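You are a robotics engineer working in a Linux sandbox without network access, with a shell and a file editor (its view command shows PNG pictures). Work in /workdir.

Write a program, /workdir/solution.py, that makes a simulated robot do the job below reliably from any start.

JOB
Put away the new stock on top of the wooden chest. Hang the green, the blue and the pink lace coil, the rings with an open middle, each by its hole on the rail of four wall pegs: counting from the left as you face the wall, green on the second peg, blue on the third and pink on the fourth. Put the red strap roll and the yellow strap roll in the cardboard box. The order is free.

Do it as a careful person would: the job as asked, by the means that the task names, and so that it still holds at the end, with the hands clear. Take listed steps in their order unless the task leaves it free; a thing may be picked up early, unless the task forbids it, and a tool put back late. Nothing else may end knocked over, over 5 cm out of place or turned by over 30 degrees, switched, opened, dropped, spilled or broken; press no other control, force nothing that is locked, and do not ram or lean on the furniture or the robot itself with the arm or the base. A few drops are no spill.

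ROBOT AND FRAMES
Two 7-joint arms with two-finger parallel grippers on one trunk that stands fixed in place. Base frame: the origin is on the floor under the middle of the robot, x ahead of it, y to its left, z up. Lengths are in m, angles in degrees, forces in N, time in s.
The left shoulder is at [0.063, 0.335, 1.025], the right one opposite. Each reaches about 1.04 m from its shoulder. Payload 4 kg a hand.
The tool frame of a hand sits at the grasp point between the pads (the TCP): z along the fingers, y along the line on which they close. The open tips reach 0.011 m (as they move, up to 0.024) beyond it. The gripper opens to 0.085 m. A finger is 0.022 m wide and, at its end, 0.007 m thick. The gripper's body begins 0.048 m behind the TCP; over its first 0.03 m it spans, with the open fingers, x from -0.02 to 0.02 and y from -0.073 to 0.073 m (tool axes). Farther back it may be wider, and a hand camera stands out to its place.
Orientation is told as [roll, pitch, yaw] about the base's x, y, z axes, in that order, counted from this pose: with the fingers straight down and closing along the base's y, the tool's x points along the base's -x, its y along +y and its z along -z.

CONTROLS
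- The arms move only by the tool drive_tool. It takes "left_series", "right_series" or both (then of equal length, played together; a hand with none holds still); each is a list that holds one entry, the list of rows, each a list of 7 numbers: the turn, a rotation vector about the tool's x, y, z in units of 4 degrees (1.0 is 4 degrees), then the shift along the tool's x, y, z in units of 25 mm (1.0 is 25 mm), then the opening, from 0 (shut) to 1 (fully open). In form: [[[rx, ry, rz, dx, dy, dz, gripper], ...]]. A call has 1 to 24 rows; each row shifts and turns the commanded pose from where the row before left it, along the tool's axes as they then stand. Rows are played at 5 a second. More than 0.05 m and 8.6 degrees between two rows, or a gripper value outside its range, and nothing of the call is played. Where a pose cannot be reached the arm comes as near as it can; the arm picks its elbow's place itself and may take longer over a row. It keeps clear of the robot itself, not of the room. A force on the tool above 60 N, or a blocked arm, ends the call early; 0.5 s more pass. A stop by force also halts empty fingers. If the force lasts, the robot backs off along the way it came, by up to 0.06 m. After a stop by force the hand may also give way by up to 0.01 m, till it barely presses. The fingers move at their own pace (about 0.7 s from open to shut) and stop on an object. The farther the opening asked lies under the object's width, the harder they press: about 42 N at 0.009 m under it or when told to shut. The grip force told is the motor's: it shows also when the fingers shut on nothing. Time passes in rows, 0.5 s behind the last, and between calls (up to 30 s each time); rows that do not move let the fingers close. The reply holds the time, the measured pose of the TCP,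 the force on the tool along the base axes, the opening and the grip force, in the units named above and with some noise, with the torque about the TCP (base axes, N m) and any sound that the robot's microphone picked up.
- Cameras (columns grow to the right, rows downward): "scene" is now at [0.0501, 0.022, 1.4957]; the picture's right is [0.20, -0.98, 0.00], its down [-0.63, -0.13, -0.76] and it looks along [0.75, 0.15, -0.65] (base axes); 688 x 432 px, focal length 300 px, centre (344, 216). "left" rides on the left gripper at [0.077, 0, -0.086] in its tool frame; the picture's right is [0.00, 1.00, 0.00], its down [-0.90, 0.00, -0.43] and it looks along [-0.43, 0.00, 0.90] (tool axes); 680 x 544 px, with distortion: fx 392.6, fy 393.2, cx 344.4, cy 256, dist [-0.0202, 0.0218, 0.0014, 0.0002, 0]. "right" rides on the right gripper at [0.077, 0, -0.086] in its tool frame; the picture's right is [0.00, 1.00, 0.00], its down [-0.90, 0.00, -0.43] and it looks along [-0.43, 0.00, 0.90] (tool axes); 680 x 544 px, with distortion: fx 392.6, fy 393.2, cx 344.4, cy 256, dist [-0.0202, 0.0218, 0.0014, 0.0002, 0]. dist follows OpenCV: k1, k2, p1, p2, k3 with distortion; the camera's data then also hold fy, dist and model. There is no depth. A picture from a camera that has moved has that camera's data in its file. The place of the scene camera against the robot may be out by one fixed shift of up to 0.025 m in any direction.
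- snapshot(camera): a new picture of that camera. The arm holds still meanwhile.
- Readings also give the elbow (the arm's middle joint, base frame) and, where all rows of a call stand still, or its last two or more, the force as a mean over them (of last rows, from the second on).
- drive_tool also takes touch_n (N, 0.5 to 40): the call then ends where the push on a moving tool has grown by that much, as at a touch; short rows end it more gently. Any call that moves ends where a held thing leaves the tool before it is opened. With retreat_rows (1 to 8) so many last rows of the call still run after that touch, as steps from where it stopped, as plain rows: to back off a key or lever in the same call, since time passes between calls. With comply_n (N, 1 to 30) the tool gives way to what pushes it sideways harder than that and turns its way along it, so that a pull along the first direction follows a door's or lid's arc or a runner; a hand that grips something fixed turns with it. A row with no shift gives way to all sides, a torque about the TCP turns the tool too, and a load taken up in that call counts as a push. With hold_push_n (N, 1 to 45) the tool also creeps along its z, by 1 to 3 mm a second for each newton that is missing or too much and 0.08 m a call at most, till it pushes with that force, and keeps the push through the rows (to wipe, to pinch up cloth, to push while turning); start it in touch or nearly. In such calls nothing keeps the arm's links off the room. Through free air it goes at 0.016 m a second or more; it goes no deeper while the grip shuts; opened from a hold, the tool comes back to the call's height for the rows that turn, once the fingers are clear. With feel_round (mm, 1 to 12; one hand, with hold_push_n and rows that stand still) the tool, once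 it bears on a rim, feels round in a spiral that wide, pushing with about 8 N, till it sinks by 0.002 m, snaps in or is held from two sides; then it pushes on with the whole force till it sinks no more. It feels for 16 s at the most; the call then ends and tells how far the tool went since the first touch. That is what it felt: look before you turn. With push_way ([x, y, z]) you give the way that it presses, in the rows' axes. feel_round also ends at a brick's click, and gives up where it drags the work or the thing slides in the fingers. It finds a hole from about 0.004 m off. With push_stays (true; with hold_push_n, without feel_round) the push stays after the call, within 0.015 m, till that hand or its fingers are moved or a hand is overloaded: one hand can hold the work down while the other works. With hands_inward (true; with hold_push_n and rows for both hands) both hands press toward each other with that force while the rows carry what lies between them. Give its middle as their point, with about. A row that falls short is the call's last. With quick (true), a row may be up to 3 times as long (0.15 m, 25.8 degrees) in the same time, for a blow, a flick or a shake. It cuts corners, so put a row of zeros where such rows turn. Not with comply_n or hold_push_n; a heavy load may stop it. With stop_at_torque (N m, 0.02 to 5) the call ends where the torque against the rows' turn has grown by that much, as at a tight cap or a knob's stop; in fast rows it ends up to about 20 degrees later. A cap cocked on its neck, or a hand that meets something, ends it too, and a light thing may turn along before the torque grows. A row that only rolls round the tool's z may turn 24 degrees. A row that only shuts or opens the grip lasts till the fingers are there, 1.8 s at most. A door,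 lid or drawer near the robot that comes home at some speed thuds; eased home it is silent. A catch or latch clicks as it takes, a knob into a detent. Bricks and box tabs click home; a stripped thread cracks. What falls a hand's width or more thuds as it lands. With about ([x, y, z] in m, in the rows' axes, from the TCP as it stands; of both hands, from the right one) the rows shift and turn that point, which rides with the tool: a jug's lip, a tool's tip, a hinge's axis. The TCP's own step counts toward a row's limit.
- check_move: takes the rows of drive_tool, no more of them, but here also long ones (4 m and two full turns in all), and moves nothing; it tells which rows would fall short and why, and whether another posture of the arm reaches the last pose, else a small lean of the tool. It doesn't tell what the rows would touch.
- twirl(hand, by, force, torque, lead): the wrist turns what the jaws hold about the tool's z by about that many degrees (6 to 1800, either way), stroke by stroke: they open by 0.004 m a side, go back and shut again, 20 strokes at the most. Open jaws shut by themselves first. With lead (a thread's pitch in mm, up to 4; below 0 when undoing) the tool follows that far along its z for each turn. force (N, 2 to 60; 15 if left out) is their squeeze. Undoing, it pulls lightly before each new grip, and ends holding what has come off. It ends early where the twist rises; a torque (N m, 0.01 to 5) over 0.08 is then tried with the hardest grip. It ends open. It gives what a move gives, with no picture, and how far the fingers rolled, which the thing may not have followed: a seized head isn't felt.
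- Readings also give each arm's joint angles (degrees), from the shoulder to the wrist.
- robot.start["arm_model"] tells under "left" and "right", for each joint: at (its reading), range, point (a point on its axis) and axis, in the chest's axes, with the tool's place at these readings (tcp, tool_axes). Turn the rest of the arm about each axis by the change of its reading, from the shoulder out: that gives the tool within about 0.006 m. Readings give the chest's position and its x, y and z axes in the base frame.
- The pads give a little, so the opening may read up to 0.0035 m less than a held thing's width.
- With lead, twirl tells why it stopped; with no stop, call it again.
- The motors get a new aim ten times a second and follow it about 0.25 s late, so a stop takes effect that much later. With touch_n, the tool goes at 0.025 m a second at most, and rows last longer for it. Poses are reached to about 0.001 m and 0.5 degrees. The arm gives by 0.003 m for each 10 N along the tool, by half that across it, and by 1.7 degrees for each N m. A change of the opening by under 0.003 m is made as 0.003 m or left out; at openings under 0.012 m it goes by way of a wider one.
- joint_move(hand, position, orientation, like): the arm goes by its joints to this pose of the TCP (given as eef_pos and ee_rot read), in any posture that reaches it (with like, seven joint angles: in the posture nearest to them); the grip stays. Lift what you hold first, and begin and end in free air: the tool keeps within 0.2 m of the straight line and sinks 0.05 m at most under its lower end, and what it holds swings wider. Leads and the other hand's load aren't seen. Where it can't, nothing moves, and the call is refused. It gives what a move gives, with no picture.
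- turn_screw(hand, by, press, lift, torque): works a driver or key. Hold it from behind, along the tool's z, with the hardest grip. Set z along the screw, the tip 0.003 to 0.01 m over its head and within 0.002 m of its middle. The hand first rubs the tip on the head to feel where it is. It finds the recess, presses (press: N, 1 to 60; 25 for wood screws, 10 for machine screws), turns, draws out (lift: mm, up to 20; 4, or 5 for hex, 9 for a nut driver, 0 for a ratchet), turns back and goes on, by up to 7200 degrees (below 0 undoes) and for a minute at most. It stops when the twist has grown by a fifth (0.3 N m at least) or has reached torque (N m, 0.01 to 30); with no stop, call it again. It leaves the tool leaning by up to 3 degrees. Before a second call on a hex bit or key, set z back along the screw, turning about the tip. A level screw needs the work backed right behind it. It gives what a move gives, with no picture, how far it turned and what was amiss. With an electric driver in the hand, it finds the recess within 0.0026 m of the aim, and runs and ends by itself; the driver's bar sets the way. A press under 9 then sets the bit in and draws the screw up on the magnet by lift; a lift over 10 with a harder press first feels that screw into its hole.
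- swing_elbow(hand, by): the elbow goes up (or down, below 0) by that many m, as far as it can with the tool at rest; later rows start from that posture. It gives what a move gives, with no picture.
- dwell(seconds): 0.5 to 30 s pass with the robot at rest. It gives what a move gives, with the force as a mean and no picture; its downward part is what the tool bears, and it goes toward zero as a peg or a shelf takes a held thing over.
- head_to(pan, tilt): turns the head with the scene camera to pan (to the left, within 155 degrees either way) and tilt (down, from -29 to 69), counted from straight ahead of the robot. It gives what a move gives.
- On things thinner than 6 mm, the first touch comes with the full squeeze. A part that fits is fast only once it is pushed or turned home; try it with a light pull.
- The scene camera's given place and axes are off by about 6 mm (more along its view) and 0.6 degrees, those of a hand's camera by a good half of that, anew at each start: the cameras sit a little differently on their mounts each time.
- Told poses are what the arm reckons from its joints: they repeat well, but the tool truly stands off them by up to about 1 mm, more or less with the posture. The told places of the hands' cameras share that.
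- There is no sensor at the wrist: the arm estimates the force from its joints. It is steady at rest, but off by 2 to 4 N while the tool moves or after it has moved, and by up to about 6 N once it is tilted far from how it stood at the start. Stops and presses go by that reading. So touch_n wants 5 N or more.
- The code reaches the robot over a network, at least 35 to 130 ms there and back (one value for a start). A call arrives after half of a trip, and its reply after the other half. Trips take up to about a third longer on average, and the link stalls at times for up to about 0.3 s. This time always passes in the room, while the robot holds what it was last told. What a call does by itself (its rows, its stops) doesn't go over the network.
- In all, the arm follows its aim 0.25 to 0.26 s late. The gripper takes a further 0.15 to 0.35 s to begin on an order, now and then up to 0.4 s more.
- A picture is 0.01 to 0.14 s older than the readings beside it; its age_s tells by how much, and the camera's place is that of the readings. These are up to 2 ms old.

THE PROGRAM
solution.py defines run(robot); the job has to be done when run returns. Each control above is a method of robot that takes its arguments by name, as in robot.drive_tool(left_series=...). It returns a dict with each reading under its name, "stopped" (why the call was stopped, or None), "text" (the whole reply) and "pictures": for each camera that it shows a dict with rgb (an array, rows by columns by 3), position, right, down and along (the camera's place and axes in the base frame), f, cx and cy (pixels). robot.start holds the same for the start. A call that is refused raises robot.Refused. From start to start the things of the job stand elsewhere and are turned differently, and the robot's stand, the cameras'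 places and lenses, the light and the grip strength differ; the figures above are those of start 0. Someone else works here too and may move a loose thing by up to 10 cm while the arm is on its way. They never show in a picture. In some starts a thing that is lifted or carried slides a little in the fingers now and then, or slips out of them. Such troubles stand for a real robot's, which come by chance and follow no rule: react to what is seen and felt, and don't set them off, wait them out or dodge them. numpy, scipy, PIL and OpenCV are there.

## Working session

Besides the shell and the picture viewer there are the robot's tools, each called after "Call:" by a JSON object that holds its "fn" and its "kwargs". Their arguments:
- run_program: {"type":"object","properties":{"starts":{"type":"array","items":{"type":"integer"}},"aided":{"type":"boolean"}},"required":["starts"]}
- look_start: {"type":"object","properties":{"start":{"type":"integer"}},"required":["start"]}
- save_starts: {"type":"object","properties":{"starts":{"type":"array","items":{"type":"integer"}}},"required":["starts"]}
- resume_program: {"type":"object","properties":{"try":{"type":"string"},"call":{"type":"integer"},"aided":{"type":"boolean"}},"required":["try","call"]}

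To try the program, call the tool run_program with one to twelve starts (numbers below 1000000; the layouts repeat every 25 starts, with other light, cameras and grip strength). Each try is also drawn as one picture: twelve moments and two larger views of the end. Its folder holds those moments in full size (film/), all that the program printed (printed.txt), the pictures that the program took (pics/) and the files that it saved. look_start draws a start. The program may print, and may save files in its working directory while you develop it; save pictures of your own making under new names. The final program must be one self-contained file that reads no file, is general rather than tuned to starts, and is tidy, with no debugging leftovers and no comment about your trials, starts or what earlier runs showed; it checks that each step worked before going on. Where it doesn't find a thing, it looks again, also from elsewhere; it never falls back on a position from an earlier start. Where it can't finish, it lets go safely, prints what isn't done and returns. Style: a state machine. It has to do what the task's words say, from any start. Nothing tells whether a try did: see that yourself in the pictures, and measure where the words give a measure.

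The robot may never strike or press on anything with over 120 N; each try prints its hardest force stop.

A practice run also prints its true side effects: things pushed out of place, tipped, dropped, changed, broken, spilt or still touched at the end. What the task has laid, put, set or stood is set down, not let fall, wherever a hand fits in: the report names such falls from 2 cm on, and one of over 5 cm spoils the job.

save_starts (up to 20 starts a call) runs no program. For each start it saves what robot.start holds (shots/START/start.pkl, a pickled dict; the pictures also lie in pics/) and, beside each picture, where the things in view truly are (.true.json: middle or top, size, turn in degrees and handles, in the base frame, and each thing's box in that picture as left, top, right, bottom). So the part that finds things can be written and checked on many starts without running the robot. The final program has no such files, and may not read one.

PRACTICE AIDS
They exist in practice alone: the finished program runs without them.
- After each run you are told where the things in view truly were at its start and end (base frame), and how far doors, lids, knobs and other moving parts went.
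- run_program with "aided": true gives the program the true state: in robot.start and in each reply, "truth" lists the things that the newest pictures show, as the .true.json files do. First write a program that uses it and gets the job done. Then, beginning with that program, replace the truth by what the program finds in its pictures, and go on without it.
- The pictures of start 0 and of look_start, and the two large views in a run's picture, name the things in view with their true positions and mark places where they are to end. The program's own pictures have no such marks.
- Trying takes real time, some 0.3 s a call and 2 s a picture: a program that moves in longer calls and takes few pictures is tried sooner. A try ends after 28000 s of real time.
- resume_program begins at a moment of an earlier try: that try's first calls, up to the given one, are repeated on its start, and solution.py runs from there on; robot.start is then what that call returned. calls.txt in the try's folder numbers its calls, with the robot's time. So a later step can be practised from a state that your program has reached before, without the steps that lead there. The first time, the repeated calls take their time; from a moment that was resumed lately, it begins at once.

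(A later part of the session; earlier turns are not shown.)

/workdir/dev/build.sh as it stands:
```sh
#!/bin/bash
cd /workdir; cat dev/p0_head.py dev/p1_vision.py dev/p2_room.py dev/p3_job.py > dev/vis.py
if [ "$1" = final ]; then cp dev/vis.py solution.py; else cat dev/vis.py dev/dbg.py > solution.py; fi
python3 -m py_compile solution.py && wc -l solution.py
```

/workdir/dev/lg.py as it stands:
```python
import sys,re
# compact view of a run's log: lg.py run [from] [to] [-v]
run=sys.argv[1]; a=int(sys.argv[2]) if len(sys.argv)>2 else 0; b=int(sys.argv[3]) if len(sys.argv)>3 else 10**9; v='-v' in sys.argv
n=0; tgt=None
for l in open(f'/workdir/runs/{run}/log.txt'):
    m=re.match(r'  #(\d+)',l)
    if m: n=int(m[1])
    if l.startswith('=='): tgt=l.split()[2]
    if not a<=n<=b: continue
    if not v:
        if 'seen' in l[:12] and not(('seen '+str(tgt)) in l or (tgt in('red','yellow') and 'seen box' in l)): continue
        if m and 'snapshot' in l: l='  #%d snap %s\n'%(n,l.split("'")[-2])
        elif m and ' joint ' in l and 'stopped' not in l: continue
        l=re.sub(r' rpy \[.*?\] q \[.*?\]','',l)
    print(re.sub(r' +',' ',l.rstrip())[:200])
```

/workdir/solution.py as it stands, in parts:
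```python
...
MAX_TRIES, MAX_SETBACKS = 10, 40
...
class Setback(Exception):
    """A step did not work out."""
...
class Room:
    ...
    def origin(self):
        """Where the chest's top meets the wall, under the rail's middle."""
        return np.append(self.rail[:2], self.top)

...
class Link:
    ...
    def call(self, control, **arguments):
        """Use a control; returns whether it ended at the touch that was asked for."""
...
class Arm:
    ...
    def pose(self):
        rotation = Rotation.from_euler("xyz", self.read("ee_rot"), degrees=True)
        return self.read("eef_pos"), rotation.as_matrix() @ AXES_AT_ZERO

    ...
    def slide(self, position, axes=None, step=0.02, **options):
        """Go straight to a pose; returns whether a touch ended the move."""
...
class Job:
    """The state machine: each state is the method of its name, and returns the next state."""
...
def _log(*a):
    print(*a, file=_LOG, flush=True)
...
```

```bash
cd /workdir; python3 dev/lg.py 021_start58 36 75 | grep -v " drive \|seen box" | cut -c1-170; echo; python3 dev/lg.py 021_start59 55 125 | grep -v " drive \|seen box" | cut -c1-170 | sed -n '/SABOTAGE drop yellow/,/AIM green/p'; grep "seen blue" runs/021_start52/log.txt | cut -c1-170 | sed -n 4,8p
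```

```text
 #37 snap left
 in hand [-0.0083 0.0007 0.0127] level tilt 30 yaw 126 | true [0.788, -0.019, 0.869] yaw 159 tilt 0 err [ 0.1 0. -0.9]
== BOX red call 39
 plan boxing cost 2.2 [0.7411 0.1158 0.8862] heading -20 tilt 30 pull None direct True (0.3s)
 #42 snap left
 in hand [-0.0087 0.0001 0.0133] level tilt 27 yaw 126 | true [0.741, 0.116, 0.951] yaw 8 tilt 2 err [ 0.3 -0. -1.2]
 SABOTAGE drop red
!! SETBACK BOX dropped on purpose
== RECOVER red call 45
== SURVEY red call 47
 #49 snap scene
 seen red [0.7621 0.0687 0.8927] yaw 103 lean 76 mf 1.2 dbt 31.2 * | true [0.748, 0.073, 0.901] yaw 6 tilt 61 err [14.1 -4.3 -8.3]
== CHOOSE red call 49
== AIM red call 49
 plan grasp cost 17.6 right [0.7613 0.0676 0.9011] heading 55 tilt 40 pull None direct False (0.0s)
 #51 snap right
 seen red [0.7483 0.0725 0.9026] yaw 90 lean 62 mf 0.3 dbt 4.6 * | true [0.748, 0.073, 0.901] yaw 6 tilt 61 err [ 0.3 -0.5 1.6]
 plan grasp None
== CHOOSE red call 51
== AIM yellow call 51
 plan grasp cost 12.2 right [ 0.8451 -0.3283 0.8821] heading 45 tilt 30 pull None direct True (0.4s)
 #56 snap right
 seen yellow [ 0.8393 -0.327 0.8689] yaw 180 lean 0 mf 0.3 dbt 3.2 * | true [0.837, -0.328, 0.869] yaw 49 tilt 0 err [ 2.3 1. -0.1]
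 plan grasp cost 9.0 right [ 0.84 -0.3263 0.8821] heading 45 tilt 30 pull None direct True (0.3s)
 #58 snap right
 seen yellow [ 0.8391 -0.3271 0.8689] yaw 0 lean 0 mf 0.3 dbt 3.2 * | true [0.837, -0.328, 0.869] yaw 49 tilt 0 err [ 2.1 0.9 -0.1]
== GRASP yellow call 58
 #60 snap right
 in hand [-0.0081 -0.0009 0.0101] level tilt 30 yaw 49 | true [0.837, -0.328, 0.869] yaw 49 tilt 0 err [ 1.4 0.5 -0.6]
!! SETBACK GRASP stopped in row 4 (right hand): the held thing left the tool; the commanded pose is now the measured one
== RECOVER yellow call 62
== SURVEY yellow call 64
 #66 snap scene
 seen yellow [ 0.844 -0.3169 0.8688] yaw 0 lean 0 mf 1.3 dbt 19.7 * | true [0.837, -0.317, 0.869] yaw 50 tilt 0 err [ 7. 0.1 -0.2]
== CHOOSE yellow call 66
== AIM yellow call 66
 plan grasp cost 12.8 right [ 0.8447 -0.3162 0.8821] heading 45 tilt 30 pull None direct True (0.3s)
 #68 snap right
 seen yellow [ 0.8387 -0.3167 0.869 ] yaw 0 lean 0 mf 0.3 dbt 3.3 * | true [0.837, -0.317, 0.869] yaw 50 tilt 0 err [ 1.7 0.3 -0. ]
 plan grasp cost 8.9 right [ 0.8394 -0.316 0.8821] heading 45 tilt 30 pull None direct True (0.4s)
 #70 snap right
 seen yellow [ 0.8386 -0.3169 0.8689] yaw 180 lean 0 mf 0.3 dbt 3.2 * | true [0.837, -0.317, 0.869] yaw 50 tilt 0 err [ 1.6 0.1 -0.1]
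== GRASP yellow call 70
 #72 snap right
 in hand [-0.0092 -0.0011 0.0101] level tilt 30 yaw 49 | true [0.837, -0.317, 0.869] yaw 50 tilt 0 err [0.4 0.3 0.2]
== BOX yellow call 74
 plan boxing None
== RELAY yellow call 74
 plan relay cost 1.4 [ 0.6752 -0.0691 0.8822] heading 30 tilt 30 pull None direct True (0.5s)

 SABOTAGE drop yellow
!! SETBACK BOX dropped on purpose
== RECOVER yellow call 81
== SURVEY yellow call 83
 #85 snap scene
 seen yellow [0.7532 0.3241 0.872 ] yaw 0 lean 0 mf 0.8 dbt 28.9 * | true [0.743, 0.324, 0.873] yaw 44 tilt 0 err [10.2 0.1 -1. ]
== CHOOSE yellow call 85
== AIM yellow call 85
 plan grasp cost 4.9 left [0.7546 0.323 0.8846] heading -40 tilt 20 pull None direct True (0.9s)
 #87 snap left
 seen yellow [0.7432 0.3235 0.8732] yaw 180 lean 0 mf 0.5 dbt 3.5 * | true [0.743, 0.324, 0.873] yaw 44 tilt 0 err [ 0.2 -0.5 0.2]
 plan grasp cost 1.3 left [0.7439 0.3228 0.8834] heading -45 tilt 10 pull None direct True (1.1s)
 #89 snap left
 seen yellow [0.7425 0.3242 0.8726] yaw 0 lean 0 mf 0.6 dbt 3.8 * | true [0.743, 0.324, 0.873] yaw 44 tilt 0 err [-0.5 0.2 -0.4]
== GRASP yellow call 89
 #91 snap left
 in hand [-0.006 -0.0006 0.0131] level tilt 10 yaw 134 | true [0.743, 0.324, 0.873] yaw 44 tilt 0 err [-1.1 2.2 -2.2]
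== BOX yellow call 93
 plan boxing cost 0.1 [0.7398 0.3445 0.8848] heading -30 tilt 10 pull None direct True (0.7s)
 #95 snap left
 in hand [-0.0034 0.0008 0.0123] level tilt 9 yaw 136 | true [0.74, 0.344, 0.953] yaw 62 tilt 0 err [-1.1 0.4 -0.7]
 #101 snap left
 seen yellow [0.7395 0.3449 0.873 ] yaw 180 lean 0 mf 0.5 dbt 3.5 * | true [0.74, 0.345, 0.873] yaw 62 tilt 0 err [-0.5 -0.1 -0. ]
== SURVEY yellow call 101
 #103 snap scene
 seen yellow [0.7395 0.3449 0.873 ] yaw 180 lean 0 mf 0.5 dbt 3.5 (kept) | true [0.74, 0.345, 0.873] yaw 62 tilt 0 err [-0.5 -0.1 -0. ]
== CHOOSE yellow call 103
== AIM green call 103
      seen blue [ 0.6435 -0.009   0.8706] yaw 56 lean 0 mf 0.6 dbt 14.9 *  | true [0.643, -0.011, 0.871] yaw 64 tilt 0 err [ 0.5  2.  -0.4]
      seen blue [ 0.6439 -0.0091  0.8706] yaw 59 lean 0 mf 0.6 dbt 15.0 *  | true [0.643, -0.011, 0.871] yaw 64 tilt 0 err [ 0.9  1.9 -0.4]
      seen blue [ 0.643  -0.0085  0.8703] yaw 55 lean 0 mf 0.4 dbt 5.4 *  | true [0.643, -0.011, 0.871] yaw 64 tilt 0 err [-0.   2.5 -0.7]
      seen blue [ 0.6433 -0.0083  0.8703] yaw 56 lean 0 mf 0.4 dbt 5.4 *  | true [0.643, -0.011, 0.871] yaw 64 tilt 0 err [ 0.3  2.7 -0.7]
      seen blue [ 0.6433 -0.0083  0.8703] yaw 56 lean 0 mf 0.4 dbt 5.4 (kept)  | true [0.643, -0.011, 0.871] yaw 64 tilt 0 err [ 0.3  2.7 -0.7]
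```

```bash
cd /workdir; python3 dev/lg.py 021_start52 110 150 | grep -v " drive \|seen box" | cut -c1-170 | sed -n '/SABOTAGE drop yellow/,/AIM green/p';  python3 dev/lg.py 021_start58 74 230 | grep -v " drive \|seen box" | cut -c1-170 | grep -A14 "SABOTAGE drop yellow\|left the tool"
```

```text
 SABOTAGE drop yellow
!! SETBACK BOX dropped on purpose
== RECOVER yellow call 116
== SURVEY yellow call 118
 #120 snap scene
 seen yellow [0.7991 0.2257 0.8937] yaw 93 lean 19 mf 1.0 dbt 39.0 * | true [0.827, 0.234, 0.873] yaw 20 tilt 0 err [-27.9 -8.3 20.7]
== CHOOSE yellow call 120
== AIM yellow call 120
 plan grasp cost 14.5 left [0.7977 0.2287 0.9017] heading -65 tilt 50 pull None direct True (0.7s)
 #126 snap left
 seen yellow [0.8275 0.2341 0.8731] yaw 180 lean 0 mf 0.6 dbt 4.1 * | true [0.827, 0.234, 0.873] yaw 20 tilt 0 err [0.5 0.1 0.1]
 plan grasp cost 5.2 left [0.828 0.2333 0.885 ] heading -55 tilt 30 pull None direct True (0.4s)
 #128 snap left
 seen yellow [0.8276 0.2336 0.8733] yaw 180 lean 0 mf 1.1 dbt 4.8 * | true [0.827, 0.234, 0.873] yaw 20 tilt 0 err [ 0.6 -0.4 0.3]
== GRASP yellow call 128
 #130 snap left
 in hand [-0.0049 0.0009 0.0086] level tilt 30 yaw 121 | true [0.827, 0.234, 0.873] yaw 20 tilt 0 err [ 0.5 -0.5 1. ]
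== BOX yellow call 132
 plan boxing cost 1.8 [0.8271 0.2719 0.8806] heading 45 tilt 30 pull None direct True (0.2s)
 #135 snap left
 in hand [-0.0056 0.0012 0.0094] level tilt 27 yaw 116 | true [0.826, 0.272, 0.949] yaw 121 tilt 1 err [ 1.7 -0.7 0.9]
 #141 snap left
 seen yellow [0.8282 0.2715 0.8731] yaw 180 lean 0 mf 0.6 dbt 3.7 * | true [0.827, 0.272, 0.873] yaw 121 tilt 0 err [ 1.2 -0.5 0.1]
== SURVEY yellow call 141
 #143 snap scene
 seen yellow [0.8282 0.2715 0.8731] yaw 180 lean 0 mf 0.6 dbt 3.7 (kept) | true [0.827, 0.272, 0.873] yaw 121 tilt 0 err [ 1.2 -0.5 0.1]
== CHOOSE yellow call 143
== AIM green call 143
!! SETBACK GRASP stopped in row 4 (left hand): the held thing left the tool; the commanded pose is now the measured one
== RECOVER yellow call 92
== SURVEY yellow call 94
 #96 snap scene
 seen yellow [ 0.6728 -0.0684 0.8688] yaw 180 lean 0 mf 0.8 dbt 15.8 * | true [0.666, -0.069, 0.869] yaw 35 tilt 0 err [ 6.8 0.6 -0.2]
== CHOOSE yellow call 96
== AIM green call 96
 plan grasp cost 2.6 left [0.5348 0.0807 0.8767] heading 30 tilt 0 pull None direct True (0.5s)
 #98 snap left
 seen green [0.5305 0.082 0.8717] yaw 23 lean 0 mf 0.6 dbt 3.7 * | true [0.532, 0.082, 0.871] yaw 29 tilt 0 err [-1.5 -0. 0.7]
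 plan grasp cost 1.6 left [0.5305 0.082 0.8767] heading 25 tilt 0 pull None direct True (0.4s)
 #100 snap left
 seen green [0.5305 0.0823 0.8716] yaw 25 lean 0 mf 0.6 dbt 3.8 * | true [0.532, 0.082, 0.871] yaw 29 tilt 0 err [-1.5 0.3 0.6]
== GRASP green call 100
 #102 snap left
--
!! SETBACK HANG stopped in row 14 (right hand): the held thing left the tool; the commanded pose is now the measured one
== RECOVER pink call 158
== SURVEY pink call 160
 #162 snap scene
 seen pink [ 0.8479 -0.1725 0.8708] yaw 76 lean 0 mf 0.9 dbt 18.2 * | true [0.834, -0.172, 0.87] yaw 80 tilt 178 err [13.9 -0.5 0.8]
== CHOOSE pink call 162
== AIM pink call 162
 plan grasp cost 11.5 right [ 0.8473 -0.173 0.8777] heading 40 tilt 40 pull None direct True (0.1s)
 #164 snap right
 seen pink [ 0.8351 -0.1726 0.8706] yaw 78 lean 0 mf 0.3 dbt 3.6 * | true [0.834, -0.172, 0.87] yaw 80 tilt 178 err [ 1.1 -0.6 0.6]
 plan grasp cost 9.5 right [ 0.8345 -0.1732 0.8777] heading 45 tilt 40 pull None direct True (0.1s)
 #166 snap right
 seen pink [ 0.8353 -0.1726 0.8707] yaw 78 lean 0 mf 0.3 dbt 3.2 * | true [0.834, -0.172, 0.87] yaw 80 tilt 178 err [ 1.3 -0.6 0.7]
== GRASP pink call 166
 #168 snap right
--
 SABOTAGE drop yellow
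!! SETBACK BOX dropped on purpose
== RECOVER yellow call 199
== SURVEY yellow call 201
 #203 snap scene
 seen yellow [0.7592 0.1428 0.8718] yaw 180 lean 0 mf 1.3 dbt 19.2 * | true [0.756, 0.145, 0.873] yaw 163 tilt 0 err [ 3.2 -2.2 -1.2]
== CHOOSE yellow call 203
== AIM yellow call 203
 plan grasp cost 4.5 left [0.76 0.1413 0.8844] heading -60 tilt 20 pull None direct True (0.5s)
 #205 snap left
 seen yellow [0.757 0.1436 0.873 ] yaw 180 lean 0 mf 1.7 dbt 6.2 * | true [0.756, 0.145, 0.873] yaw 163 tilt 0 err [ 1. -1.4 0. ]
 plan grasp cost 2.1 left [0.7578 0.1421 0.8844] heading -60 tilt 20 pull None direct True (0.4s)
 #207 snap left
 seen yellow [0.7571 0.1431 0.8735] yaw 0 lean 0 mf 1.2 dbt 5.2 * | true [0.756, 0.145, 0.873] yaw 163 tilt 0 err [ 1.1 -1.9 0.5]
== GRASP yellow call 207
```

```bash
cd /workdir/dev; cat > sab_end.py <<'EOF'

# ===== sabotage: twist the arm once, then give up with a coil in the hand
STOCK = ("green", "red", "yellow", "blue", "pink"); MAX_SETBACKS = 2
_ch = Job.check_hold; _K = [0]
def _sch(self, view):
    _K[0] += 1
    if _K[0] == 1:
        self.arm.slide(self.arm.pose[0] + [-0.1, 0, 0.05])
        self.link.call("swing_elbow", hand=self.arm.side, by=-0.2)
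        _log("   twisted?", self.arm.is_twisted)
    elif self.room.origin[0] > 0.97:
        def _no(*a): raise Setback("no relay on purpose")
        Job.relay = _no
    raise Setback("given up on purpose")
Job.check_hold = _sch
EOF
./build.sh; cat sab_end.py >> ../solution.py; python3 -m py_compile ../solution.py
```

```text
1705 solution.py
```

Call:
{"fn": "run_program", "kwargs": {"starts": [75,77], "aided": true}}

```text
start 75: the program ran to its end; ended at 125 s after 54 calls; force stops 0; side effects: none; picture: runs/022_start75/film.png
truly, at the start (base frame, m): lace coil middle [0.66, -0.05, 0.871], turned -99.0 degrees; third coil peg top [0.935, -0.12, 1.162], turned -90.0 degrees; lace coil middle [0.582, 0.129, 0.871], turned -87.0 degrees; second coil peg top [0.935, 0.04, 1.162], turned -90.0 degrees; lace coil middle [0.591, -0.234, 0.871], turned 8.0 degrees; fourth coil peg top [0.935, -0.28, 1.162], turned -90.0 degrees; wide strap roll middle [0.902, 0.023, 0.869], turned 165.0 degrees; order box middle [0.773, 0.263, 0.885], turned 64.0 degrees; wide strap roll middle [0.924, -0.106, 0.869], turned 122.0 degrees
truly, at the end (base frame, m): lace coil middle [0.66, -0.05, 0.871], turned -99.0 degrees; third coil peg top [0.935, -0.12, 1.162], turned -90.0 degrees; lace coil middle [0.781, -0.146, 0.87], turned -157.0 degrees; second coil peg top [0.935, 0.04, 1.162], turned -90.0 degrees; lace coil middle [0.591, -0.234, 0.871], turned 8.0 degrees; fourth coil peg top [0.935, -0.28, 1.162], turned -90.0 degrees; wide strap roll middle [0.902, 0.023, 0.869], turned 165.0 degrees; order box middle [0.773, 0.263, 0.885], turned 64.0 degrees; wide strap roll middle [0.924, -0.106, 0.869], turned 122.0 degrees; small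 spray bottle middle [0.1, -0.6, 0.872], turned 0.0 degrees
truly, parts that move: top stock chest drawer slides from 0 (shut) to 343 (open) mm: 0 at the start, 0 to 0 on the way, 0 at the end; second stock chest drawer slides from 0 (shut) to 343 (open) mm: 0 at the start, 0 to 0 on the way, 0 at the end
HANG: given up on purpose
RECOVER: stopped in row 1 (left hand): the held thing left the tool; the commanded pose is now the measured one
Not done: the green lace coil
Not done: the red strap roll
Not done: the yellow strap roll
Not done: the blue lace coil
Not done: the pink lace coil

start 77: the program ran to its end; ended at 185 s after 80 calls; force stops 0; side effects: none; picture: runs/022_start77/film.png
truly, at the start (base frame, m): lace coil middle [0.594, -0.057, 0.871], turned -117.0 degrees; third coil peg top [0.885, -0.07, 1.162], turned -90.0 degrees; lace coil middle [0.563, 0.1, 0.871], turned -145.0 degrees; second coil peg top [0.885, 0.09, 1.162], turned -90.0 degrees; lace coil middle [0.576, -0.194, 0.871], turned 172.0 degrees; fourth coil peg top [0.885, -0.23, 1.162], turned -90.0 degrees; wide strap roll middle [0.772, -0.102, 0.869], turned 154.0 degrees; order box middle [0.776, 0.26, 0.885], turned -179.0 degrees; wide strap roll middle [0.857, 0.063, 0.869], turned -41.0 degrees
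truly, at the end (base frame, m): lace coil middle [0.594, -0.057, 0.871], turned -117.0 degrees; third coil peg top [0.885, -0.07, 1.162], turned -90.0 degrees; lace coil middle [0.662, 0.07, 0.871], turned -172.0 degrees; second coil peg top [0.885, 0.09, 1.162], turned -90.0 degrees; lace coil middle [0.576, -0.194, 0.871], turned 172.0 degrees; fourth coil peg top [0.885, -0.23, 1.162], turned -90.0 degrees; wide strap roll middle [0.772, -0.102, 0.869], turned 154.0 degrees; order box middle [0.776, 0.26, 0.885], turned -179.0 degrees; wide strap roll middle [0.857, 0.063, 0.869], turned -41.0 degrees; small spray bottle middle [0.05, -0.55, 0.872], turned 0.0 degrees; narrow strap roll middle [0.692, -0.21, 0.866], turned 78.0 degrees
truly, parts that move: top stock chest drawer slides from 0 (shut) to 343 (open) mm: 0 at the start, 0 to 0 on the way, 0 at the end; second stock chest drawer slides from 0 (shut) to 343 (open) mm: 0 at the start, 0 to 0 on the way, 0 at the end
HANG: given up on purpose
HANG: given up on purpose
Not done: the green lace coil
Not done: the red strap roll
Not done: the yellow strap roll
Not done: the blue lace coil
Not done: the pink lace coil
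```

```bash
cd /workdir; python3 dev/lg.py 022_start75 38 60 -v | grep -v "seen" | cut -c1-200; echo; python3 dev/lg.py 022_start77 36 90 -v | grep -v "seen" | cut -c1-200
```

```text
 #38 85.0 drive l p [0.8401, 0.0407, 1.1619] rpy [2.1, 81.8, -178.1] q [56, 47, 49, 77, -62, -11, 25] F [-0.4, 2.4, -2.2] gap 0.0687
 #39 87.9 joint l p [0.8399, 0.0413, 1.1626] rpy [1.0, 81.7, -179.2] q [31, 40, 1, 76, -64, -33, 54] F [-0.7, 2.8, -3.1] gap 0.0687
 #40 snapshot {'camera': 'left'}
 #41 90.0 drive l p [0.7382, 0.0408, 1.2127] rpy [0.9, 82.0, -179.2] q [38, 27, 0, 90, -68, -40, 56] F [1.0, 2.9, -2.1] gap 0.0612
 #42 94.0 swing l p [0.7394, 0.0403, 1.2117] rpy [1.3, 81.8, -178.8] q [-1, 66, -99, 88, -31, -92, 99] F [0.2, 3.2, -1.5] gap 0.0
 twisted? True
!! SETBACK HANG given up on purpose
== RECOVER green call 42
 #43 94.4 drive l p [0.7393, 0.0404, 1.2117] rpy [1.1, 81.9, -178.9] q [-1, 66, -99, 88, -31, -92, 99] F [0.3, 3.1, -1.3] gap 0.0 stopped in row 1 (left hand): the held thing left the tool; the comman
!! SETBACK RECOVER stopped in row 1 (left hand): the held thing left the tool; the commanded pose is now the measured one
== FINISH green call 43
== RELAY green call 43
 plan relay cost 1.6 [0.6234 0.0807 0.8762] heading 0 tilt 0 pull None direct True (0.2s)
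 #44 97.6 drive l p [0.7391, 0.0407, 1.2819] rpy [2.4, 81.9, -177.6] q [0, 61, -102, 80, -35, -90, 105] F [1.1, 2.9, -3.3] gap 0.0
 #45 102.8 joint l p [0.739, 0.0409, 1.2817] rpy [-0.2, 81.7, 179.7] q [37, 23, 0, 81, -83, -37, 75] F [0.9, 1.7, -1.8] gap 0.0
 #46 107.6 drive l p [0.6243, 0.0787, 0.9549] rpy [-0.1, 0.1, -179.7] q [36, 48, 32, 53, -23, 83, -11] F [0.9, 1.0, -1.4] gap 0.0
 #47 109.8 joint l p [0.623, 0.0805, 0.9562] rpy [-0.1, 0.1, -179.9] q [23, 46, 0, 52, 0, 81, -24] F [-1.3, -0.2, -3.3] gap 0.0
 #48 snapshot {'camera': 'left'}
 plan relay cost 1.6 [0.6234 0.0807 0.8762] heading 0 tilt 0 pull None direct True (0.2s)
 #49 114.5 drive l p [0.6233, 0.0807, 0.8837] rpy [-0.1, 0.1, -179.9] q [23, 49, 0, 60, 0, 70, -24] F [0.0, 1.5, -1.0] gap 0.0
 #50 116.5 drive l p [0.6233, 0.0807, 0.8837] rpy [-0.2, 0.1, -179.9] q [23, 49, 0, 60, 0, 70, -24] F [-0.5, 1.7, -0.3] gap 0.0 stopped in row 7 (left hand): the force on the tool changed by as much a
 #51 118.4 drive l p [0.6232, 0.0807, 0.8837] rpy [-0.1, 0.1, -179.9] q [23, 49, 0, 60, 0, 70, -24] F [0.0, 1.6, -0.6] gap 0.0 stopped in row 6 (left hand): the force on the tool changed by as much as
 #52 120.5 drive l p [0.6234, 0.0808, 0.884] rpy [-0.2, 0.1, -179.9] q [23, 49, 0, 60, 0, 70, -24] F [0.4, 1.8, -1.9] gap 0.0853
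 #53 121.9 drive l p [0.6232, 0.0808, 0.9558] rpy [-0.2, 0.1, -180.0] q [23, 46, 0, 52, 0, 81, -23] F [0.9, 1.1, -2.7] gap 0.0853
 #54 125.0 drive l p [0.3313, 0.3317, 1.099] rpy [0.7, 9.8, -179.9] q [4, -13, 4, 108, 0, 74, 0] F [0.3, 1.3, -3.2] gap 0.0853

 #36 snapshot {'camera': 'left'}
 in hand [ 0.0011 -0.0001 0.0049] level tilt 0 yaw 6 | true [0.563, 0.1, 0.871] yaw 35 tilt 0 err [0.3 0.6 0.5]
 #37 82.3 drive l p [0.5625, 0.0997, 0.8781] rpy [0.1, 0.2, -149.8] q [22, 41, -3, 77, 2, 60, -56] F [0.4, -1.1, 3.0] gap 0.068
 #38 83.8 drive l p [0.5622, 0.1001, 0.9553] rpy [0.2, -0.1, -150.3] q [22, 37, -3, 70, 2, 72, -55] F [0.5, -2.9, -0.4] gap 0.068
== HANG green call 38
 plan hanging cost 1.0 [0.8757 0.0891 1.153 ] heading -0 tilt 82 pull None direct True (0.0s)
 #39 87.9 drive l p [0.7912, 0.0902, 1.1648] rpy [-0.3, 82.3, 179.5] q [63, 42, 57, 92, -24, -15, -13] F [-1.3, 2.6, -0.4] gap 0.0676
 #40 91.5 joint l p [0.7916, 0.0904, 1.1644] rpy [1.0, 82.3, -179.7] q [29, 32, 1, 91, -51, -36, 40] F [0.7, -0.2, -0.5] gap 0.0676
 #41 snapshot {'camera': 'left'}
 #42 93.8 drive l p [0.6913, 0.0895, 1.2141] rpy [1.2, 82.2, -179.4] q [36, 18, 1, 103, -61, -40, 48] F [0.8, 1.5, -0.6] gap 0.0676
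 #43 97.8 swing l p [0.6915, 0.0892, 1.2136] rpy [0.8, 82.2, -179.8] q [-9, 61, -100, 101, -37, -95, 92] F [1.0, 0.9, -2.5] gap 0.0676
 twisted? True
!! SETBACK HANG given up on purpose
== RECOVER green call 43
 #44 99.0 drive l p [0.6915, 0.0894, 1.2144] rpy [0.7, 82.2, -179.9] q [-9, 61, -100, 101, -37, -95, 92] F [0.9, 0.7, -2.6] gap 0.0676
 #45 100.2 drive l p [0.6985, 0.0786, 1.2167] rpy [-69.9, 78.5, 110.4] q [-7, 59, -94, 100, -34, -94, 98] F [2.7, 0.5, -0.6] gap 0.0676
 #46 101.7 joint l p [0.6985, 0.0784, 1.2163] rpy [-69.6, 78.2, 110.6] q [-6, 45, -76, 100, -45, -81, 84] F [1.2, 0.7, -2.9] gap 0.0676
 #47 103.9 drive l p [0.6924, 0.0876, 1.2715] rpy [-53.5, 80.1, 127.5] q [-9, 40, -82, 95, -53, -78, 90] F [1.7, 0.9, -2.6] gap 0.0676
 #48 107.6 joint l p [0.6926, 0.0874, 1.2705] rpy [-54.2, 79.9, 127.0] q [25, 17, -15, 96, -69, -46, 71] F [0.4, 1.3, -2.1] gap 0.0676
 #49 108.5 drive l p [0.6916, 0.0897, 1.2849] rpy [0.0, 82.3, 179.0] q [23, 15, -16, 94, -73, -40, 68] F [0.8, 1.4, -0.1] gap 0.0676
 #50 113.6 drive l p [0.3281, 0.3282, 1.0996] rpy [-0.1, 9.9, -179.8] q [-35, -14, -25, 108, -8, 75, 11] F [0.5, -0.8, 0.8] gap 0.0676
== RELAY green call 50
 plan relay cost 0.8 [0.6615 0.0711 0.8751] heading 0 tilt 0 pull None direct True (0.6s)
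 #51 118.3 drive l p [0.6638, 0.0712, 0.9561] rpy [0.4, 0.3, 179.9] q [16, 55, -22, 36, 18, 89, -29] F [0.6, -0.2, -0.2] gap 0.0672
 #52 snapshot {'camera': 'left'}
 plan relay cost 0.8 [0.6615 0.0711 0.8751] heading 0 tilt 0 pull None direct True (0.5s)
 #53 124.2 drive l p [0.6608, 0.0707, 0.8828] rpy [0.4, 0.3, 179.8] q [15, 57, -21, 47, 18, 77, -31] F [0.8, -0.6, 1.1] gap 0.0672
 #54 127.1 drive l p [0.6601, 0.07, 0.8783] rpy [0.0, 0.3, 179.9] q [16, 57, -21, 47, 18, 77, -31] F [1.7, -0.4, 1.4] gap 0.0672 stopped in row 12 (left hand): the force on the tool changed by as much
 #55 129.0 drive l p [0.6599, 0.07, 0.8783] rpy [0.0, 0.3, 179.9] q [16, 57, -21, 47, 18, 77, -31] F [1.9, -0.2, 1.0] gap 0.0672 stopped in row 6 (left hand): the force on the tool changed by as much 
 #56 130.8 drive l p [0.6599, 0.07, 0.8783] rpy [0.0, 0.3, 179.9] q [16, 57, -21, 47, 18, 77, -31] F [2.2, -0.8, 0.6] gap 0.0848
 #57 132.1 drive l p [0.6612, 0.0722, 0.9555] rpy [0.1, 0.4, 179.9] q [17, 55, -20, 37, 17, 88, -29] F [1.3, -0.7, 0.9] gap 0.0848
== SURVEY green call 57
 #58 135.3 drive l p [0.3291, 0.3285, 1.0995] rpy [0.2, 10.4, -179.8] q [-19, -13, -14, 108, -4, 74, 6] F [1.0, 0.0, 0.1] gap 0.0848
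 #59 snapshot {'camera': 'scene'}
== CHOOSE green call 59
== AIM green call 59
 plan grasp cost 3.2 left [0.6611 0.07 0.8764] heading -5 tilt 0 pull None direct True (0.4s)
 #60 140.5 drive l p [0.6601, 0.0699, 0.9526] rpy [-0.2, -0.5, 175.0] q [19, 55, -14, 36, 12, 89, -22] F [2.1, -1.3, 0.7] gap 0.0848
 #61 snapshot {'camera': 'left'}
 plan grasp cost 1.4 left [0.6609 0.0699 0.8762] heading -5 tilt 0 pull None direct True (0.4s)
 #62 142.7 drive l p [0.6617, 0.0704, 0.9569] rpy [-0.1, 0.1, 175.0] q [19, 55, -14, 36, 12, 89, -22] F [1.5, -2.1, 0.5] gap 0.0848
 #63 snapshot {'camera': 'left'}
== GRASP green call 63
 #64 147.8 drive l p [0.6613, 0.0702, 0.8766] rpy [0.3, 0.1, 175.0] q [17, 57, -16, 47, 13, 76, -24] F [0.8, -1.7, 0.4] gap 0.0848
 #65 snapshot {'camera': 'left'}
 in hand [0.0012 0.0001 0.0051] level tilt 0 yaw 4 | true [0.662, 0.069, 0.871] yaw 3 tilt 0 err [0.5 1. 0.5]
 #66 150.0 drive l p [0.6608, 0.0701, 0.8783] rpy [0.2, -0.1, 175.1] q [17, 57, -16, 46, 13, 77, -24] F [0.8, -1.0, 1.6] gap 0.068
 #67 151.3 drive l p [0.6609, 0.0696, 0.9542] rpy [0.2, -0.1, 175.0] q [18, 55, -16, 36, 12, 89, -23] F [1.0, -1.0, -2.6] gap 0.068
== HANG green call 67
 plan hanging cost 0.9 [0.8754 0.0891 1.1531] heading -0 tilt 82 pull None direct True (0.0s)
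 #68 156.0 drive l p [0.7912, 0.0893, 1.1651] rpy [0.8, 82.0, -179.9] q [61, 40, 54, 92, -27, -16, -7] F [1.8, 1.6, -0.5] gap 0.068
 #69 159.9 joint l p [0.7917, 0.0889, 1.1645] rpy [0.7, 82.1, -179.8] q [30, 32, 1, 91, -52, -36, 41] F [0.5, -0.2, -2.1] gap 0.068
 #70 snapshot {'camera': 'left'}
!! SETBACK HANG given up on purpose
== FINISH green call 70
== RELAY green call 70
 plan relay cost 1.0 [0.6615 0.0711 0.8756] heading 0 tilt 0 pull None direct True (0.6s)
 #71 164.7 drive l p [0.661, 0.0721, 0.9571] rpy [-0.3, 0.3, -180.0] q [32, 54, 30, 38, -23, 90, -13] F [2.8, -1.4, 0.0] gap 0.068
 #72 snapshot {'camera': 'left'}
 plan relay cost 0.7 [0.6615 0.0711 0.8756] heading 0 tilt 0 pull None direct True (0.6s)
 #73 171.0 drive l p [0.6613, 0.0706, 0.883] rpy [-0.1, 0.3, 180.0] q [34, 57, 30, 48, -25, 79, -11] F [1.4, -2.0, 0.2] gap 0.068
 #74 173.6 drive l p [0.6616, 0.0705, 0.8782] rpy [-0.1, 0.3, 180.0] q [33, 57, 30, 48, -25, 79, -11] F [1.1, -1.5, 1.4] gap 0.068 stopped in row 10 (left hand): the force on the tool changed by as mu
 #75 175.6 drive l p [0.6616, 0.0703, 0.8782] rpy [-0.1, 0.3, 180.0] q [33, 57, 30, 48, -25, 79, -11] F [1.2, -1.6, 1.2] gap 0.068 stopped in row 7 (left hand): the force on the tool changed by as muc
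 #76 177.2 drive l p [0.6616, 0.0703, 0.8782] rpy [-0.1, 0.3, 180.0] q [33, 57, 30, 48, -25, 79, -11] F [1.1, -1.6, 0.8] gap 0.0848
 #77 179.3 drive l p [0.6611, 0.0716, 0.9545] rpy [0.0, 0.0, 180.0] q [31, 55, 30, 38, -24, 90, -13] F [0.6, -0.4, -0.2] gap 0.0848
 #78 182.3 drive l p [0.3555, 0.3103, 1.0896] rpy [2.4, 5.7, 179.7] q [36, -8, 29, 105, 2, 75, -6] F [1.0, -1.8, 0.6] gap 0.0848
 #79 184.6 joint l p [0.3555, 0.3102, 1.0888] rpy [2.2, 5.9, 179.7] q [4, -6, 2, 104, -1, 75, -1] F [0.7, -1.9, 1.3] gap 0.0848
 #80 185.3 drive l p [0.3299, 0.3297, 1.1003] rpy [0.0, 10.1, 179.9] q [3, -13, 2, 108, 0, 74, 0] F [2.4, -1.4, 0.5] gap 0.0848
```

```bash
cd /workdir; cat dev/build.sh; wc -l dev/p*.py; cat dev/p0_head.py
```

```text
#!/bin/bash
cd /workdir; cat dev/p0_head.py dev/p1_vision.py dev/p2_room.py dev/p3_job.py > dev/vis.py
if [ "$1" = final ]; then cp dev/vis.py solution.py; else cat dev/vis.py dev/dbg.py > solution.py; fi
python3 -m py_compile solution.py && wc -l solution.py
  265 dev/p0_head.py
  410 dev/p1_vision.py
  560 dev/p2_room.py
  404 dev/p3_job.py
   12 dev/pics.py
 1651 total
"""Hang three lace coils on their wall pegs and put two strap rolls in the box.

Job is a state machine. It measures the chest's top and the pegs, and then
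handles one thing at a time: survey, aim, grasp, and then hang it, box it or set
it down where a better grasp can be had. What is done is read from pictures.

Lengths are in metres, angles in degrees and forces in newtons.
"""

import itertools
from collections import Counter
from contextlib import suppress
from dataclasses import dataclass, replace
from enum import Enum, auto

import cv2
import numpy as np
from scipy.ndimage import map_coordinates
from scipy.spatial.transform import Rotation

# ------------------------------------------------------------------- the job

PEG_OF = {"green": 1, "blue": 2, "pink": 3}  # counted from 0, from the left
ROLLS = ("red", "yellow")
STOCK = (*ROLLS, *PEG_OF)
ROUND = (*STOCK, "purple")  # the purple roll stays where it is

# Half length, half width and half height of each thing.
SHAPES = {
    "box": (0.1100, 0.0750, 0.025),
    "red": (0.0375, 0.0375, 0.009),
    "yellow": (0.0375, 0.0375, 0.009),
    "green": (0.0385, 0.0340, 0.011),
    "blue": (0.0415, 0.0372, 0.011),
    "pink": (0.0422, 0.0383, 0.011),
    "purple": (0.0310, 0.0310, 0.006),
}
# A coil is a low cone, widest at a ridge this high over its underside.
RIDGE = 0.006
# Its side: how far it lies inside the ridge, at heights from the underside to the top.
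COIL_SIDE = np.array([(0.003, 0), (0, RIDGE), (0.0055, 0.018), (0.013, 0.0215)])
HOLE_RADIUS = 0.016
CARDBOARD = 0.003  # thickness of the box's walls and floor
CHEST_DEPTH, CHEST_WIDTH = 0.45, 0.80
ELBOW_ROOM = 0.13  # how far the arms may go beyond the chest's ends

PEG_COUNT = 4
PEG_RADIUS = 0.0055
PEG_REACH = 0.107  # from the wall to a peg's tip
PEG_RISE = 8.0

# Tints (log R/G, log G/B), counted from that of the chest's wood: from pale in a sheen to deep.
TINTS = {
    "wood": ((-0.05, -0.06), (0.035, 0.035)),
    "grey": ((-0.25, -0.31), (-0.22, -0.25)),
    "box": ((0.11, 0.11), (0.17, 0.25)),
    "green": ((-0.52, -0.10), (-0.95, 0.15)),
    "blue": ((-0.42, -0.62), (-0.80, -0.98)),
    "pink": ((0.18, -0.35), (0.50, -0.46)),
    "red": ((0.42, -0.27), (0.90, -0.24)),
    "yellow": ((0.0, 0.28), (0.08, 0.90)),
    "purple": ((0.03, -0.60), (0.30, -0.93)),
}

# ----------------------------------------------------------------- the robot

SIDES = {"left": 1, "right": -1}
SHOULDER = np.array([0.06, 0.33, 1.0246])
UPPER_ARM, FOREARM, HAND = 0.4208, 0.3143, 0.3095
JOINT_LOW = np.array([-170, -120, -170, 14, -170, -115, -170])
JOINT_HIGH = np.array([170, 120, 170, 140, 170, 115, 170])
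AXES_AT_ZERO = np.diag([-1.0, 1.0, -1.0])  # the tool's, where roll, pitch and yaw read 0
ROW_TURN, ROW_SHIFT, MAX_ROWS = 4, 0.025, 24
MAX_GAP = 0.085
FINGER_HALF_WIDTH = 0.011
CAMERA_IN_TOOL = np.array([0.077, 0.0, -0.086])
CAMERA_AXES = np.array([[0.0, -0.903, -0.430], [1.0, 0.0, 0.0], [0.0, -0.430, 0.903]])

# Balls (x, y, z, radius) that cover the hand and the wrist, in the tool frame.
HAND_BALLS = np.array(
    [(0, y, z, 0.023) for y in (-0.052, -0.026, 0, 0.026, 0.052) for z in (-0.064, -0.088)]
    + [(0.052, y, -0.148, 0.032) for y in (-0.025, 0.025)]
    + [(0.081, 0, -0.103, 0.027), (-0.033, 0, -0.105, 0.031)]
    + [(0, 0, z, 0.050) for z in (-0.125, -0.165, -0.205)]
    + [(0, 0, -0.255, 0.065), (0, 0, -HAND, 0.080)]
)
# Balls that cover a finger, counted from the middle of the inner edge of its tip.
FINGER_BALLS = np.array(
    [(x, 0.004, z, 0.005) for x in (-0.006, 0.006) for z in (-0.005, -0.013, -0.021, -0.030)]
    + [(0, 0.007, -0.022, 0.008), (0, 0.005, -0.040, 0.014), (0, 0.014, -0.055, 0.016)]
    + [(x, y, z, 0.0075) for x in (-0.008, 0.008) for y, z in ((0.015, -0.044), (0.0257, -0.051))]
)
FOREARM_RADII = (0.10, 0.06, 0.06, 0.06, 0.06)  # from the elbow on, which needs room to drift
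ELBOW_FREE, ELBOW_DRIFT = 0.385, 0.02  # how far aside it may always go, and how far beyond plan

AHEAD, UP = np.array([1.0, 0.0, 0.0]), np.array([0.0, 0.0, 1.0])
NO_BALLS = np.empty((0, 4))

# --------------------------------------------------------------- how to work

GUARD, GENTLE = 9, 7  # the force that ends a brisk move, and a slow one
OVERSHOOT = 0.025  # how far beyond an expected touch a slow move aims
HOVER = 0.08  # how high a hand stays over the pose in which it takes or leaves a thing
DESCENT = np.outer((0, 0.3, 0.6, 1), HOVER * UP)
PARK = np.array([0.33, 0.33, 1.10])  # of the left hand, out of the head's view of the chest
TILTS = (0, 10, 20, 30, 40, 50)
TIGHT, ROOMY = 0.0015, 0.012  # the least and the wished-for clearance
RELAY_COST = 12
THREADED = 0.036  # how far beyond the peg's tip a coil is hung
STAND_OFF = 0.085  # how far back from there the hand lines up
DETOURS = np.array([[0, 0, 0.07], [-0.08, 0, 0], [-0.1, 0, 0.08], [-0.2, 0, 0.1]])
MISFIT = 0.0038  # the worst match of an outline that still counts as the thing
MAX_TRIES, MAX_SETBACKS = 10, 40

# Places for a hand's camera; the later ones serve when the first has not been enough.
# Ahead, aside, up and the hand's tilt, in the base frame:
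OVERVIEWS = ((0.425, 0.255, 1.33, 55), (0.385, 0.19, 1.33, 60), (0.465, 0.205, 1.33, 50))
# Back and up from the rail:
PEG_VIEWS = ((0.35, 0.305), (0.32, 0.31), (0.37, 0.29))
# Back from the wall, aside, up from the top, and the hand's tilt:
SEARCH_VIEWS = ((0.45, 0.22, 0.46, 55), (0.27, 0.2, 0.42, 45))


class Setback(Exception):
    """A step did not work out."""


# ------------------------------------------------------------------ geometry


def unit(v):
    return v / np.linalg.norm(v, axis=-1, keepdims=True)


def turn(axis, degrees):
    """Rotation matrices about one of the axes "x", "y" or "z"."""
    vectors = np.multiply.outer(np.radians(degrees), np.eye(3)["xyz".index(axis)])
    matrices = Rotation.from_rotvec(vectors.reshape(-1, 3)).as_matrix()
    return matrices.reshape(*np.shape(degrees), 3, 3)


def hand_axes(heading, tilt):
    """Tool axes with the fingers leaning from straight down toward a heading, camera ahead."""
    return turn("z", heading) @ turn("y", -np.asarray(tilt)) @ np.diag([1.0, -1.0, -1.0])


def turn_between(axes_a, axes_b):
    """The rotation vectors that lead from the first axes to the second, in the first."""
    return Rotation.from_matrix(np.swapaxes(axes_a, -1, -2) @ axes_b).as_rotvec(degrees=True)


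def angle_between(axes_a, axes_b):
    return np.linalg.norm(turn_between(axes_a, axes_b), axis=-1)


def bearing(v):
    return np.degrees(np.arctan2(v[..., 1], v[..., 0]))


def grid(*ranges):
    """Every combination of the values, one to a row."""
    return np.array(list(itertools.product(*ranges)), float)


def compass(count):
    """Level unit vectors, evenly spread."""
    return turn("z", np.arange(count) * 360 / count)[:, :, 0]


def on_plane(origin, rays, point, normal=UP):
    """Where rays from an origin meet a plane."""
    return origin + rays * ((point - origin) @ normal / (rays @ normal))[..., None]


def crossing(origins, rays, within):
    """The point where most of the rays meet, or None if no two of them do."""
    origins, rays = np.array(origins), np.array(rays)
    while len(rays) >= 2:
        across = np.eye(3) - rays[:, :, None] * rays[:, None, :]
        pull = np.einsum("nij,nj->i", across, origins)
        point = np.linalg.lstsq(across.sum(axis=0), pull, rcond=None)[0]
        misses = np.linalg.norm(np.cross(point - origins, rays), axis=1)
        if misses.max() < within:
            return point
        origins, rays = (np.delete(v, misses.argmax(), axis=0) for v in (origins, rays))
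    return None


def tip_reach(gap):
    """How far the fingertips stand beyond the TCP: they swing forward as they close."""
    return np.sqrt(0.0575**2 - (gap / 2 - 0.0055) ** 2) - 0.033


def within_limits(joints):
    return ((joints > JOINT_LOW) & (joints < JOINT_HIGH)).all(axis=-1)


def joints_for(side, positions, axes):
    """The elbow-up postures for tool poses; NaN where the arm can't take the pose."""
    sign = SIDES[side]
    span = positions - HAND * axes[..., 2] - SHOULDER * [1, sign, 1]
    length = np.linalg.norm(span, axis=-1)
    cosine = (length**2 - UPPER_ARM**2 - FOREARM**2) / (2 * UPPER_ARM * FOREARM)
    bend = np.arccos(np.clip(cosine, -1, 1))
    sag = np.arctan2(FOREARM * np.sin(bend), UPPER_ARM + FOREARM * np.cos(bend))
    lift, bend = np.degrees(np.arccos(span[..., 2] / length) - sag), np.degrees(bend)
    forearm = turn("z", bearing(span)) @ turn("y", lift + bend)
    wrist = np.swapaxes(forearm, -1, -2) @ axes @ np.diag([-1.0, -1.0, 1.0])
    twist = (bearing(wrist[..., 2]) + 90) % 180 - 90
    wrist = turn("z", -twist) @ wrist
    pitch = np.degrees(np.arctan2(wrist[..., 0, 2], wrist[..., 2, 2]))
    roll = np.degrees(np.arctan2(wrist[..., 1, 0], wrist[..., 1, 1]))
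    joints = [-sign * bearing(span), lift, 0 * lift, bend, sign * twist, pitch, sign * roll]
    joints = np.stack(joints, axis=-1)
    return np.where(within_limits(joints)[..., None], joints, np.nan)


def pose_for(side, joints):
    """The tool's position and axes, and the elbow's position, in these postures."""
    sign = SIDES[side]
    q = np.moveaxis(joints, -1, 0)
    upper = turn("z", -sign * q[0]) @ turn("y", q[1])
    fore = upper @ turn("z", sign * q[2]) @ turn("y", q[3])
    hand = fore @ turn("z", sign * q[4]) @ turn("y", q[5]) @ turn("z", sign * q[6])
    elbow = SHOULDER * [1, sign, 1] + UPPER_ARM * upper[..., 2]
    position = elbow + FOREARM * fore[..., 2] + HAND * hand[..., 2]
    return position, hand @ np.diag([-1.0, -1.0, 1.0]), elbow


def straight_path(side, start, goal, count):
    """Postures in which the tool goes straight while the wrist's joints turn evenly."""
    joints = np.linspace(start, goal, count)
    line = np.linspace(*pose_for(side, joints[[0, -1]])[0], count)
    nudges = np.eye(7)[[0, 1, 3]]
    for _ in range(6):
        positions = pose_for(side, joints)[0]
        slopes = pose_for(side, joints[:, None] + nudges)[0] - positions[:, None]
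        stiffness = slopes @ np.swapaxes(slopes, 1, 2) + 0.002**2 * np.eye(3)
        joints += np.linalg.solve(stiffness, slopes @ (line - positions)[..., None])[..., 0] @ nudges
    return joints


def elbows_along(side, joints, positions, axes):
    """Where the elbow goes when the tool takes these poses with the least motion of the joints."""
    elbows = []
    for position, goal in zip(positions, axes):
        for _ in range(3):
            places, frames, nudged = pose_for(side, joints + np.eye(8, 7, -1))
            errors = np.column_stack([position - places, np.radians(turn_between(frames, goal))])
            joints = joints + np.linalg.lstsq((errors[0] - errors[1:]).T, errors[0], rcond=0.005)[0]
        elbows.append(nudged[0])
    return np.array(elbows)


def arm_balls(positions, axes, elbows, gap, held=None):
    """Balls (x, y, z, radius) that cover the arm from its elbow on, and what it holds."""
    finger = FINGER_BALLS + [0, gap / 2, tip_reach(gap), 0]
    parts = [HAND_BALLS, finger, finger * [1, -1, 1, 1], held.balls() if held else NO_BALLS]
    balls = np.concatenate(parts)
    centres = positions[..., None, :] + balls[:, :3] @ np.swapaxes(axes, -1, -2)
    forearm = np.linspace(elbows, positions - HAND * axes[..., 2], 5, endpoint=False, axis=-2)
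    centres = np.concatenate([centres, forearm], axis=-2)
    radii = np.append(balls[:, 3], FOREARM_RADII)
    return np.insert(centres, 3, radii, axis=-1)
```

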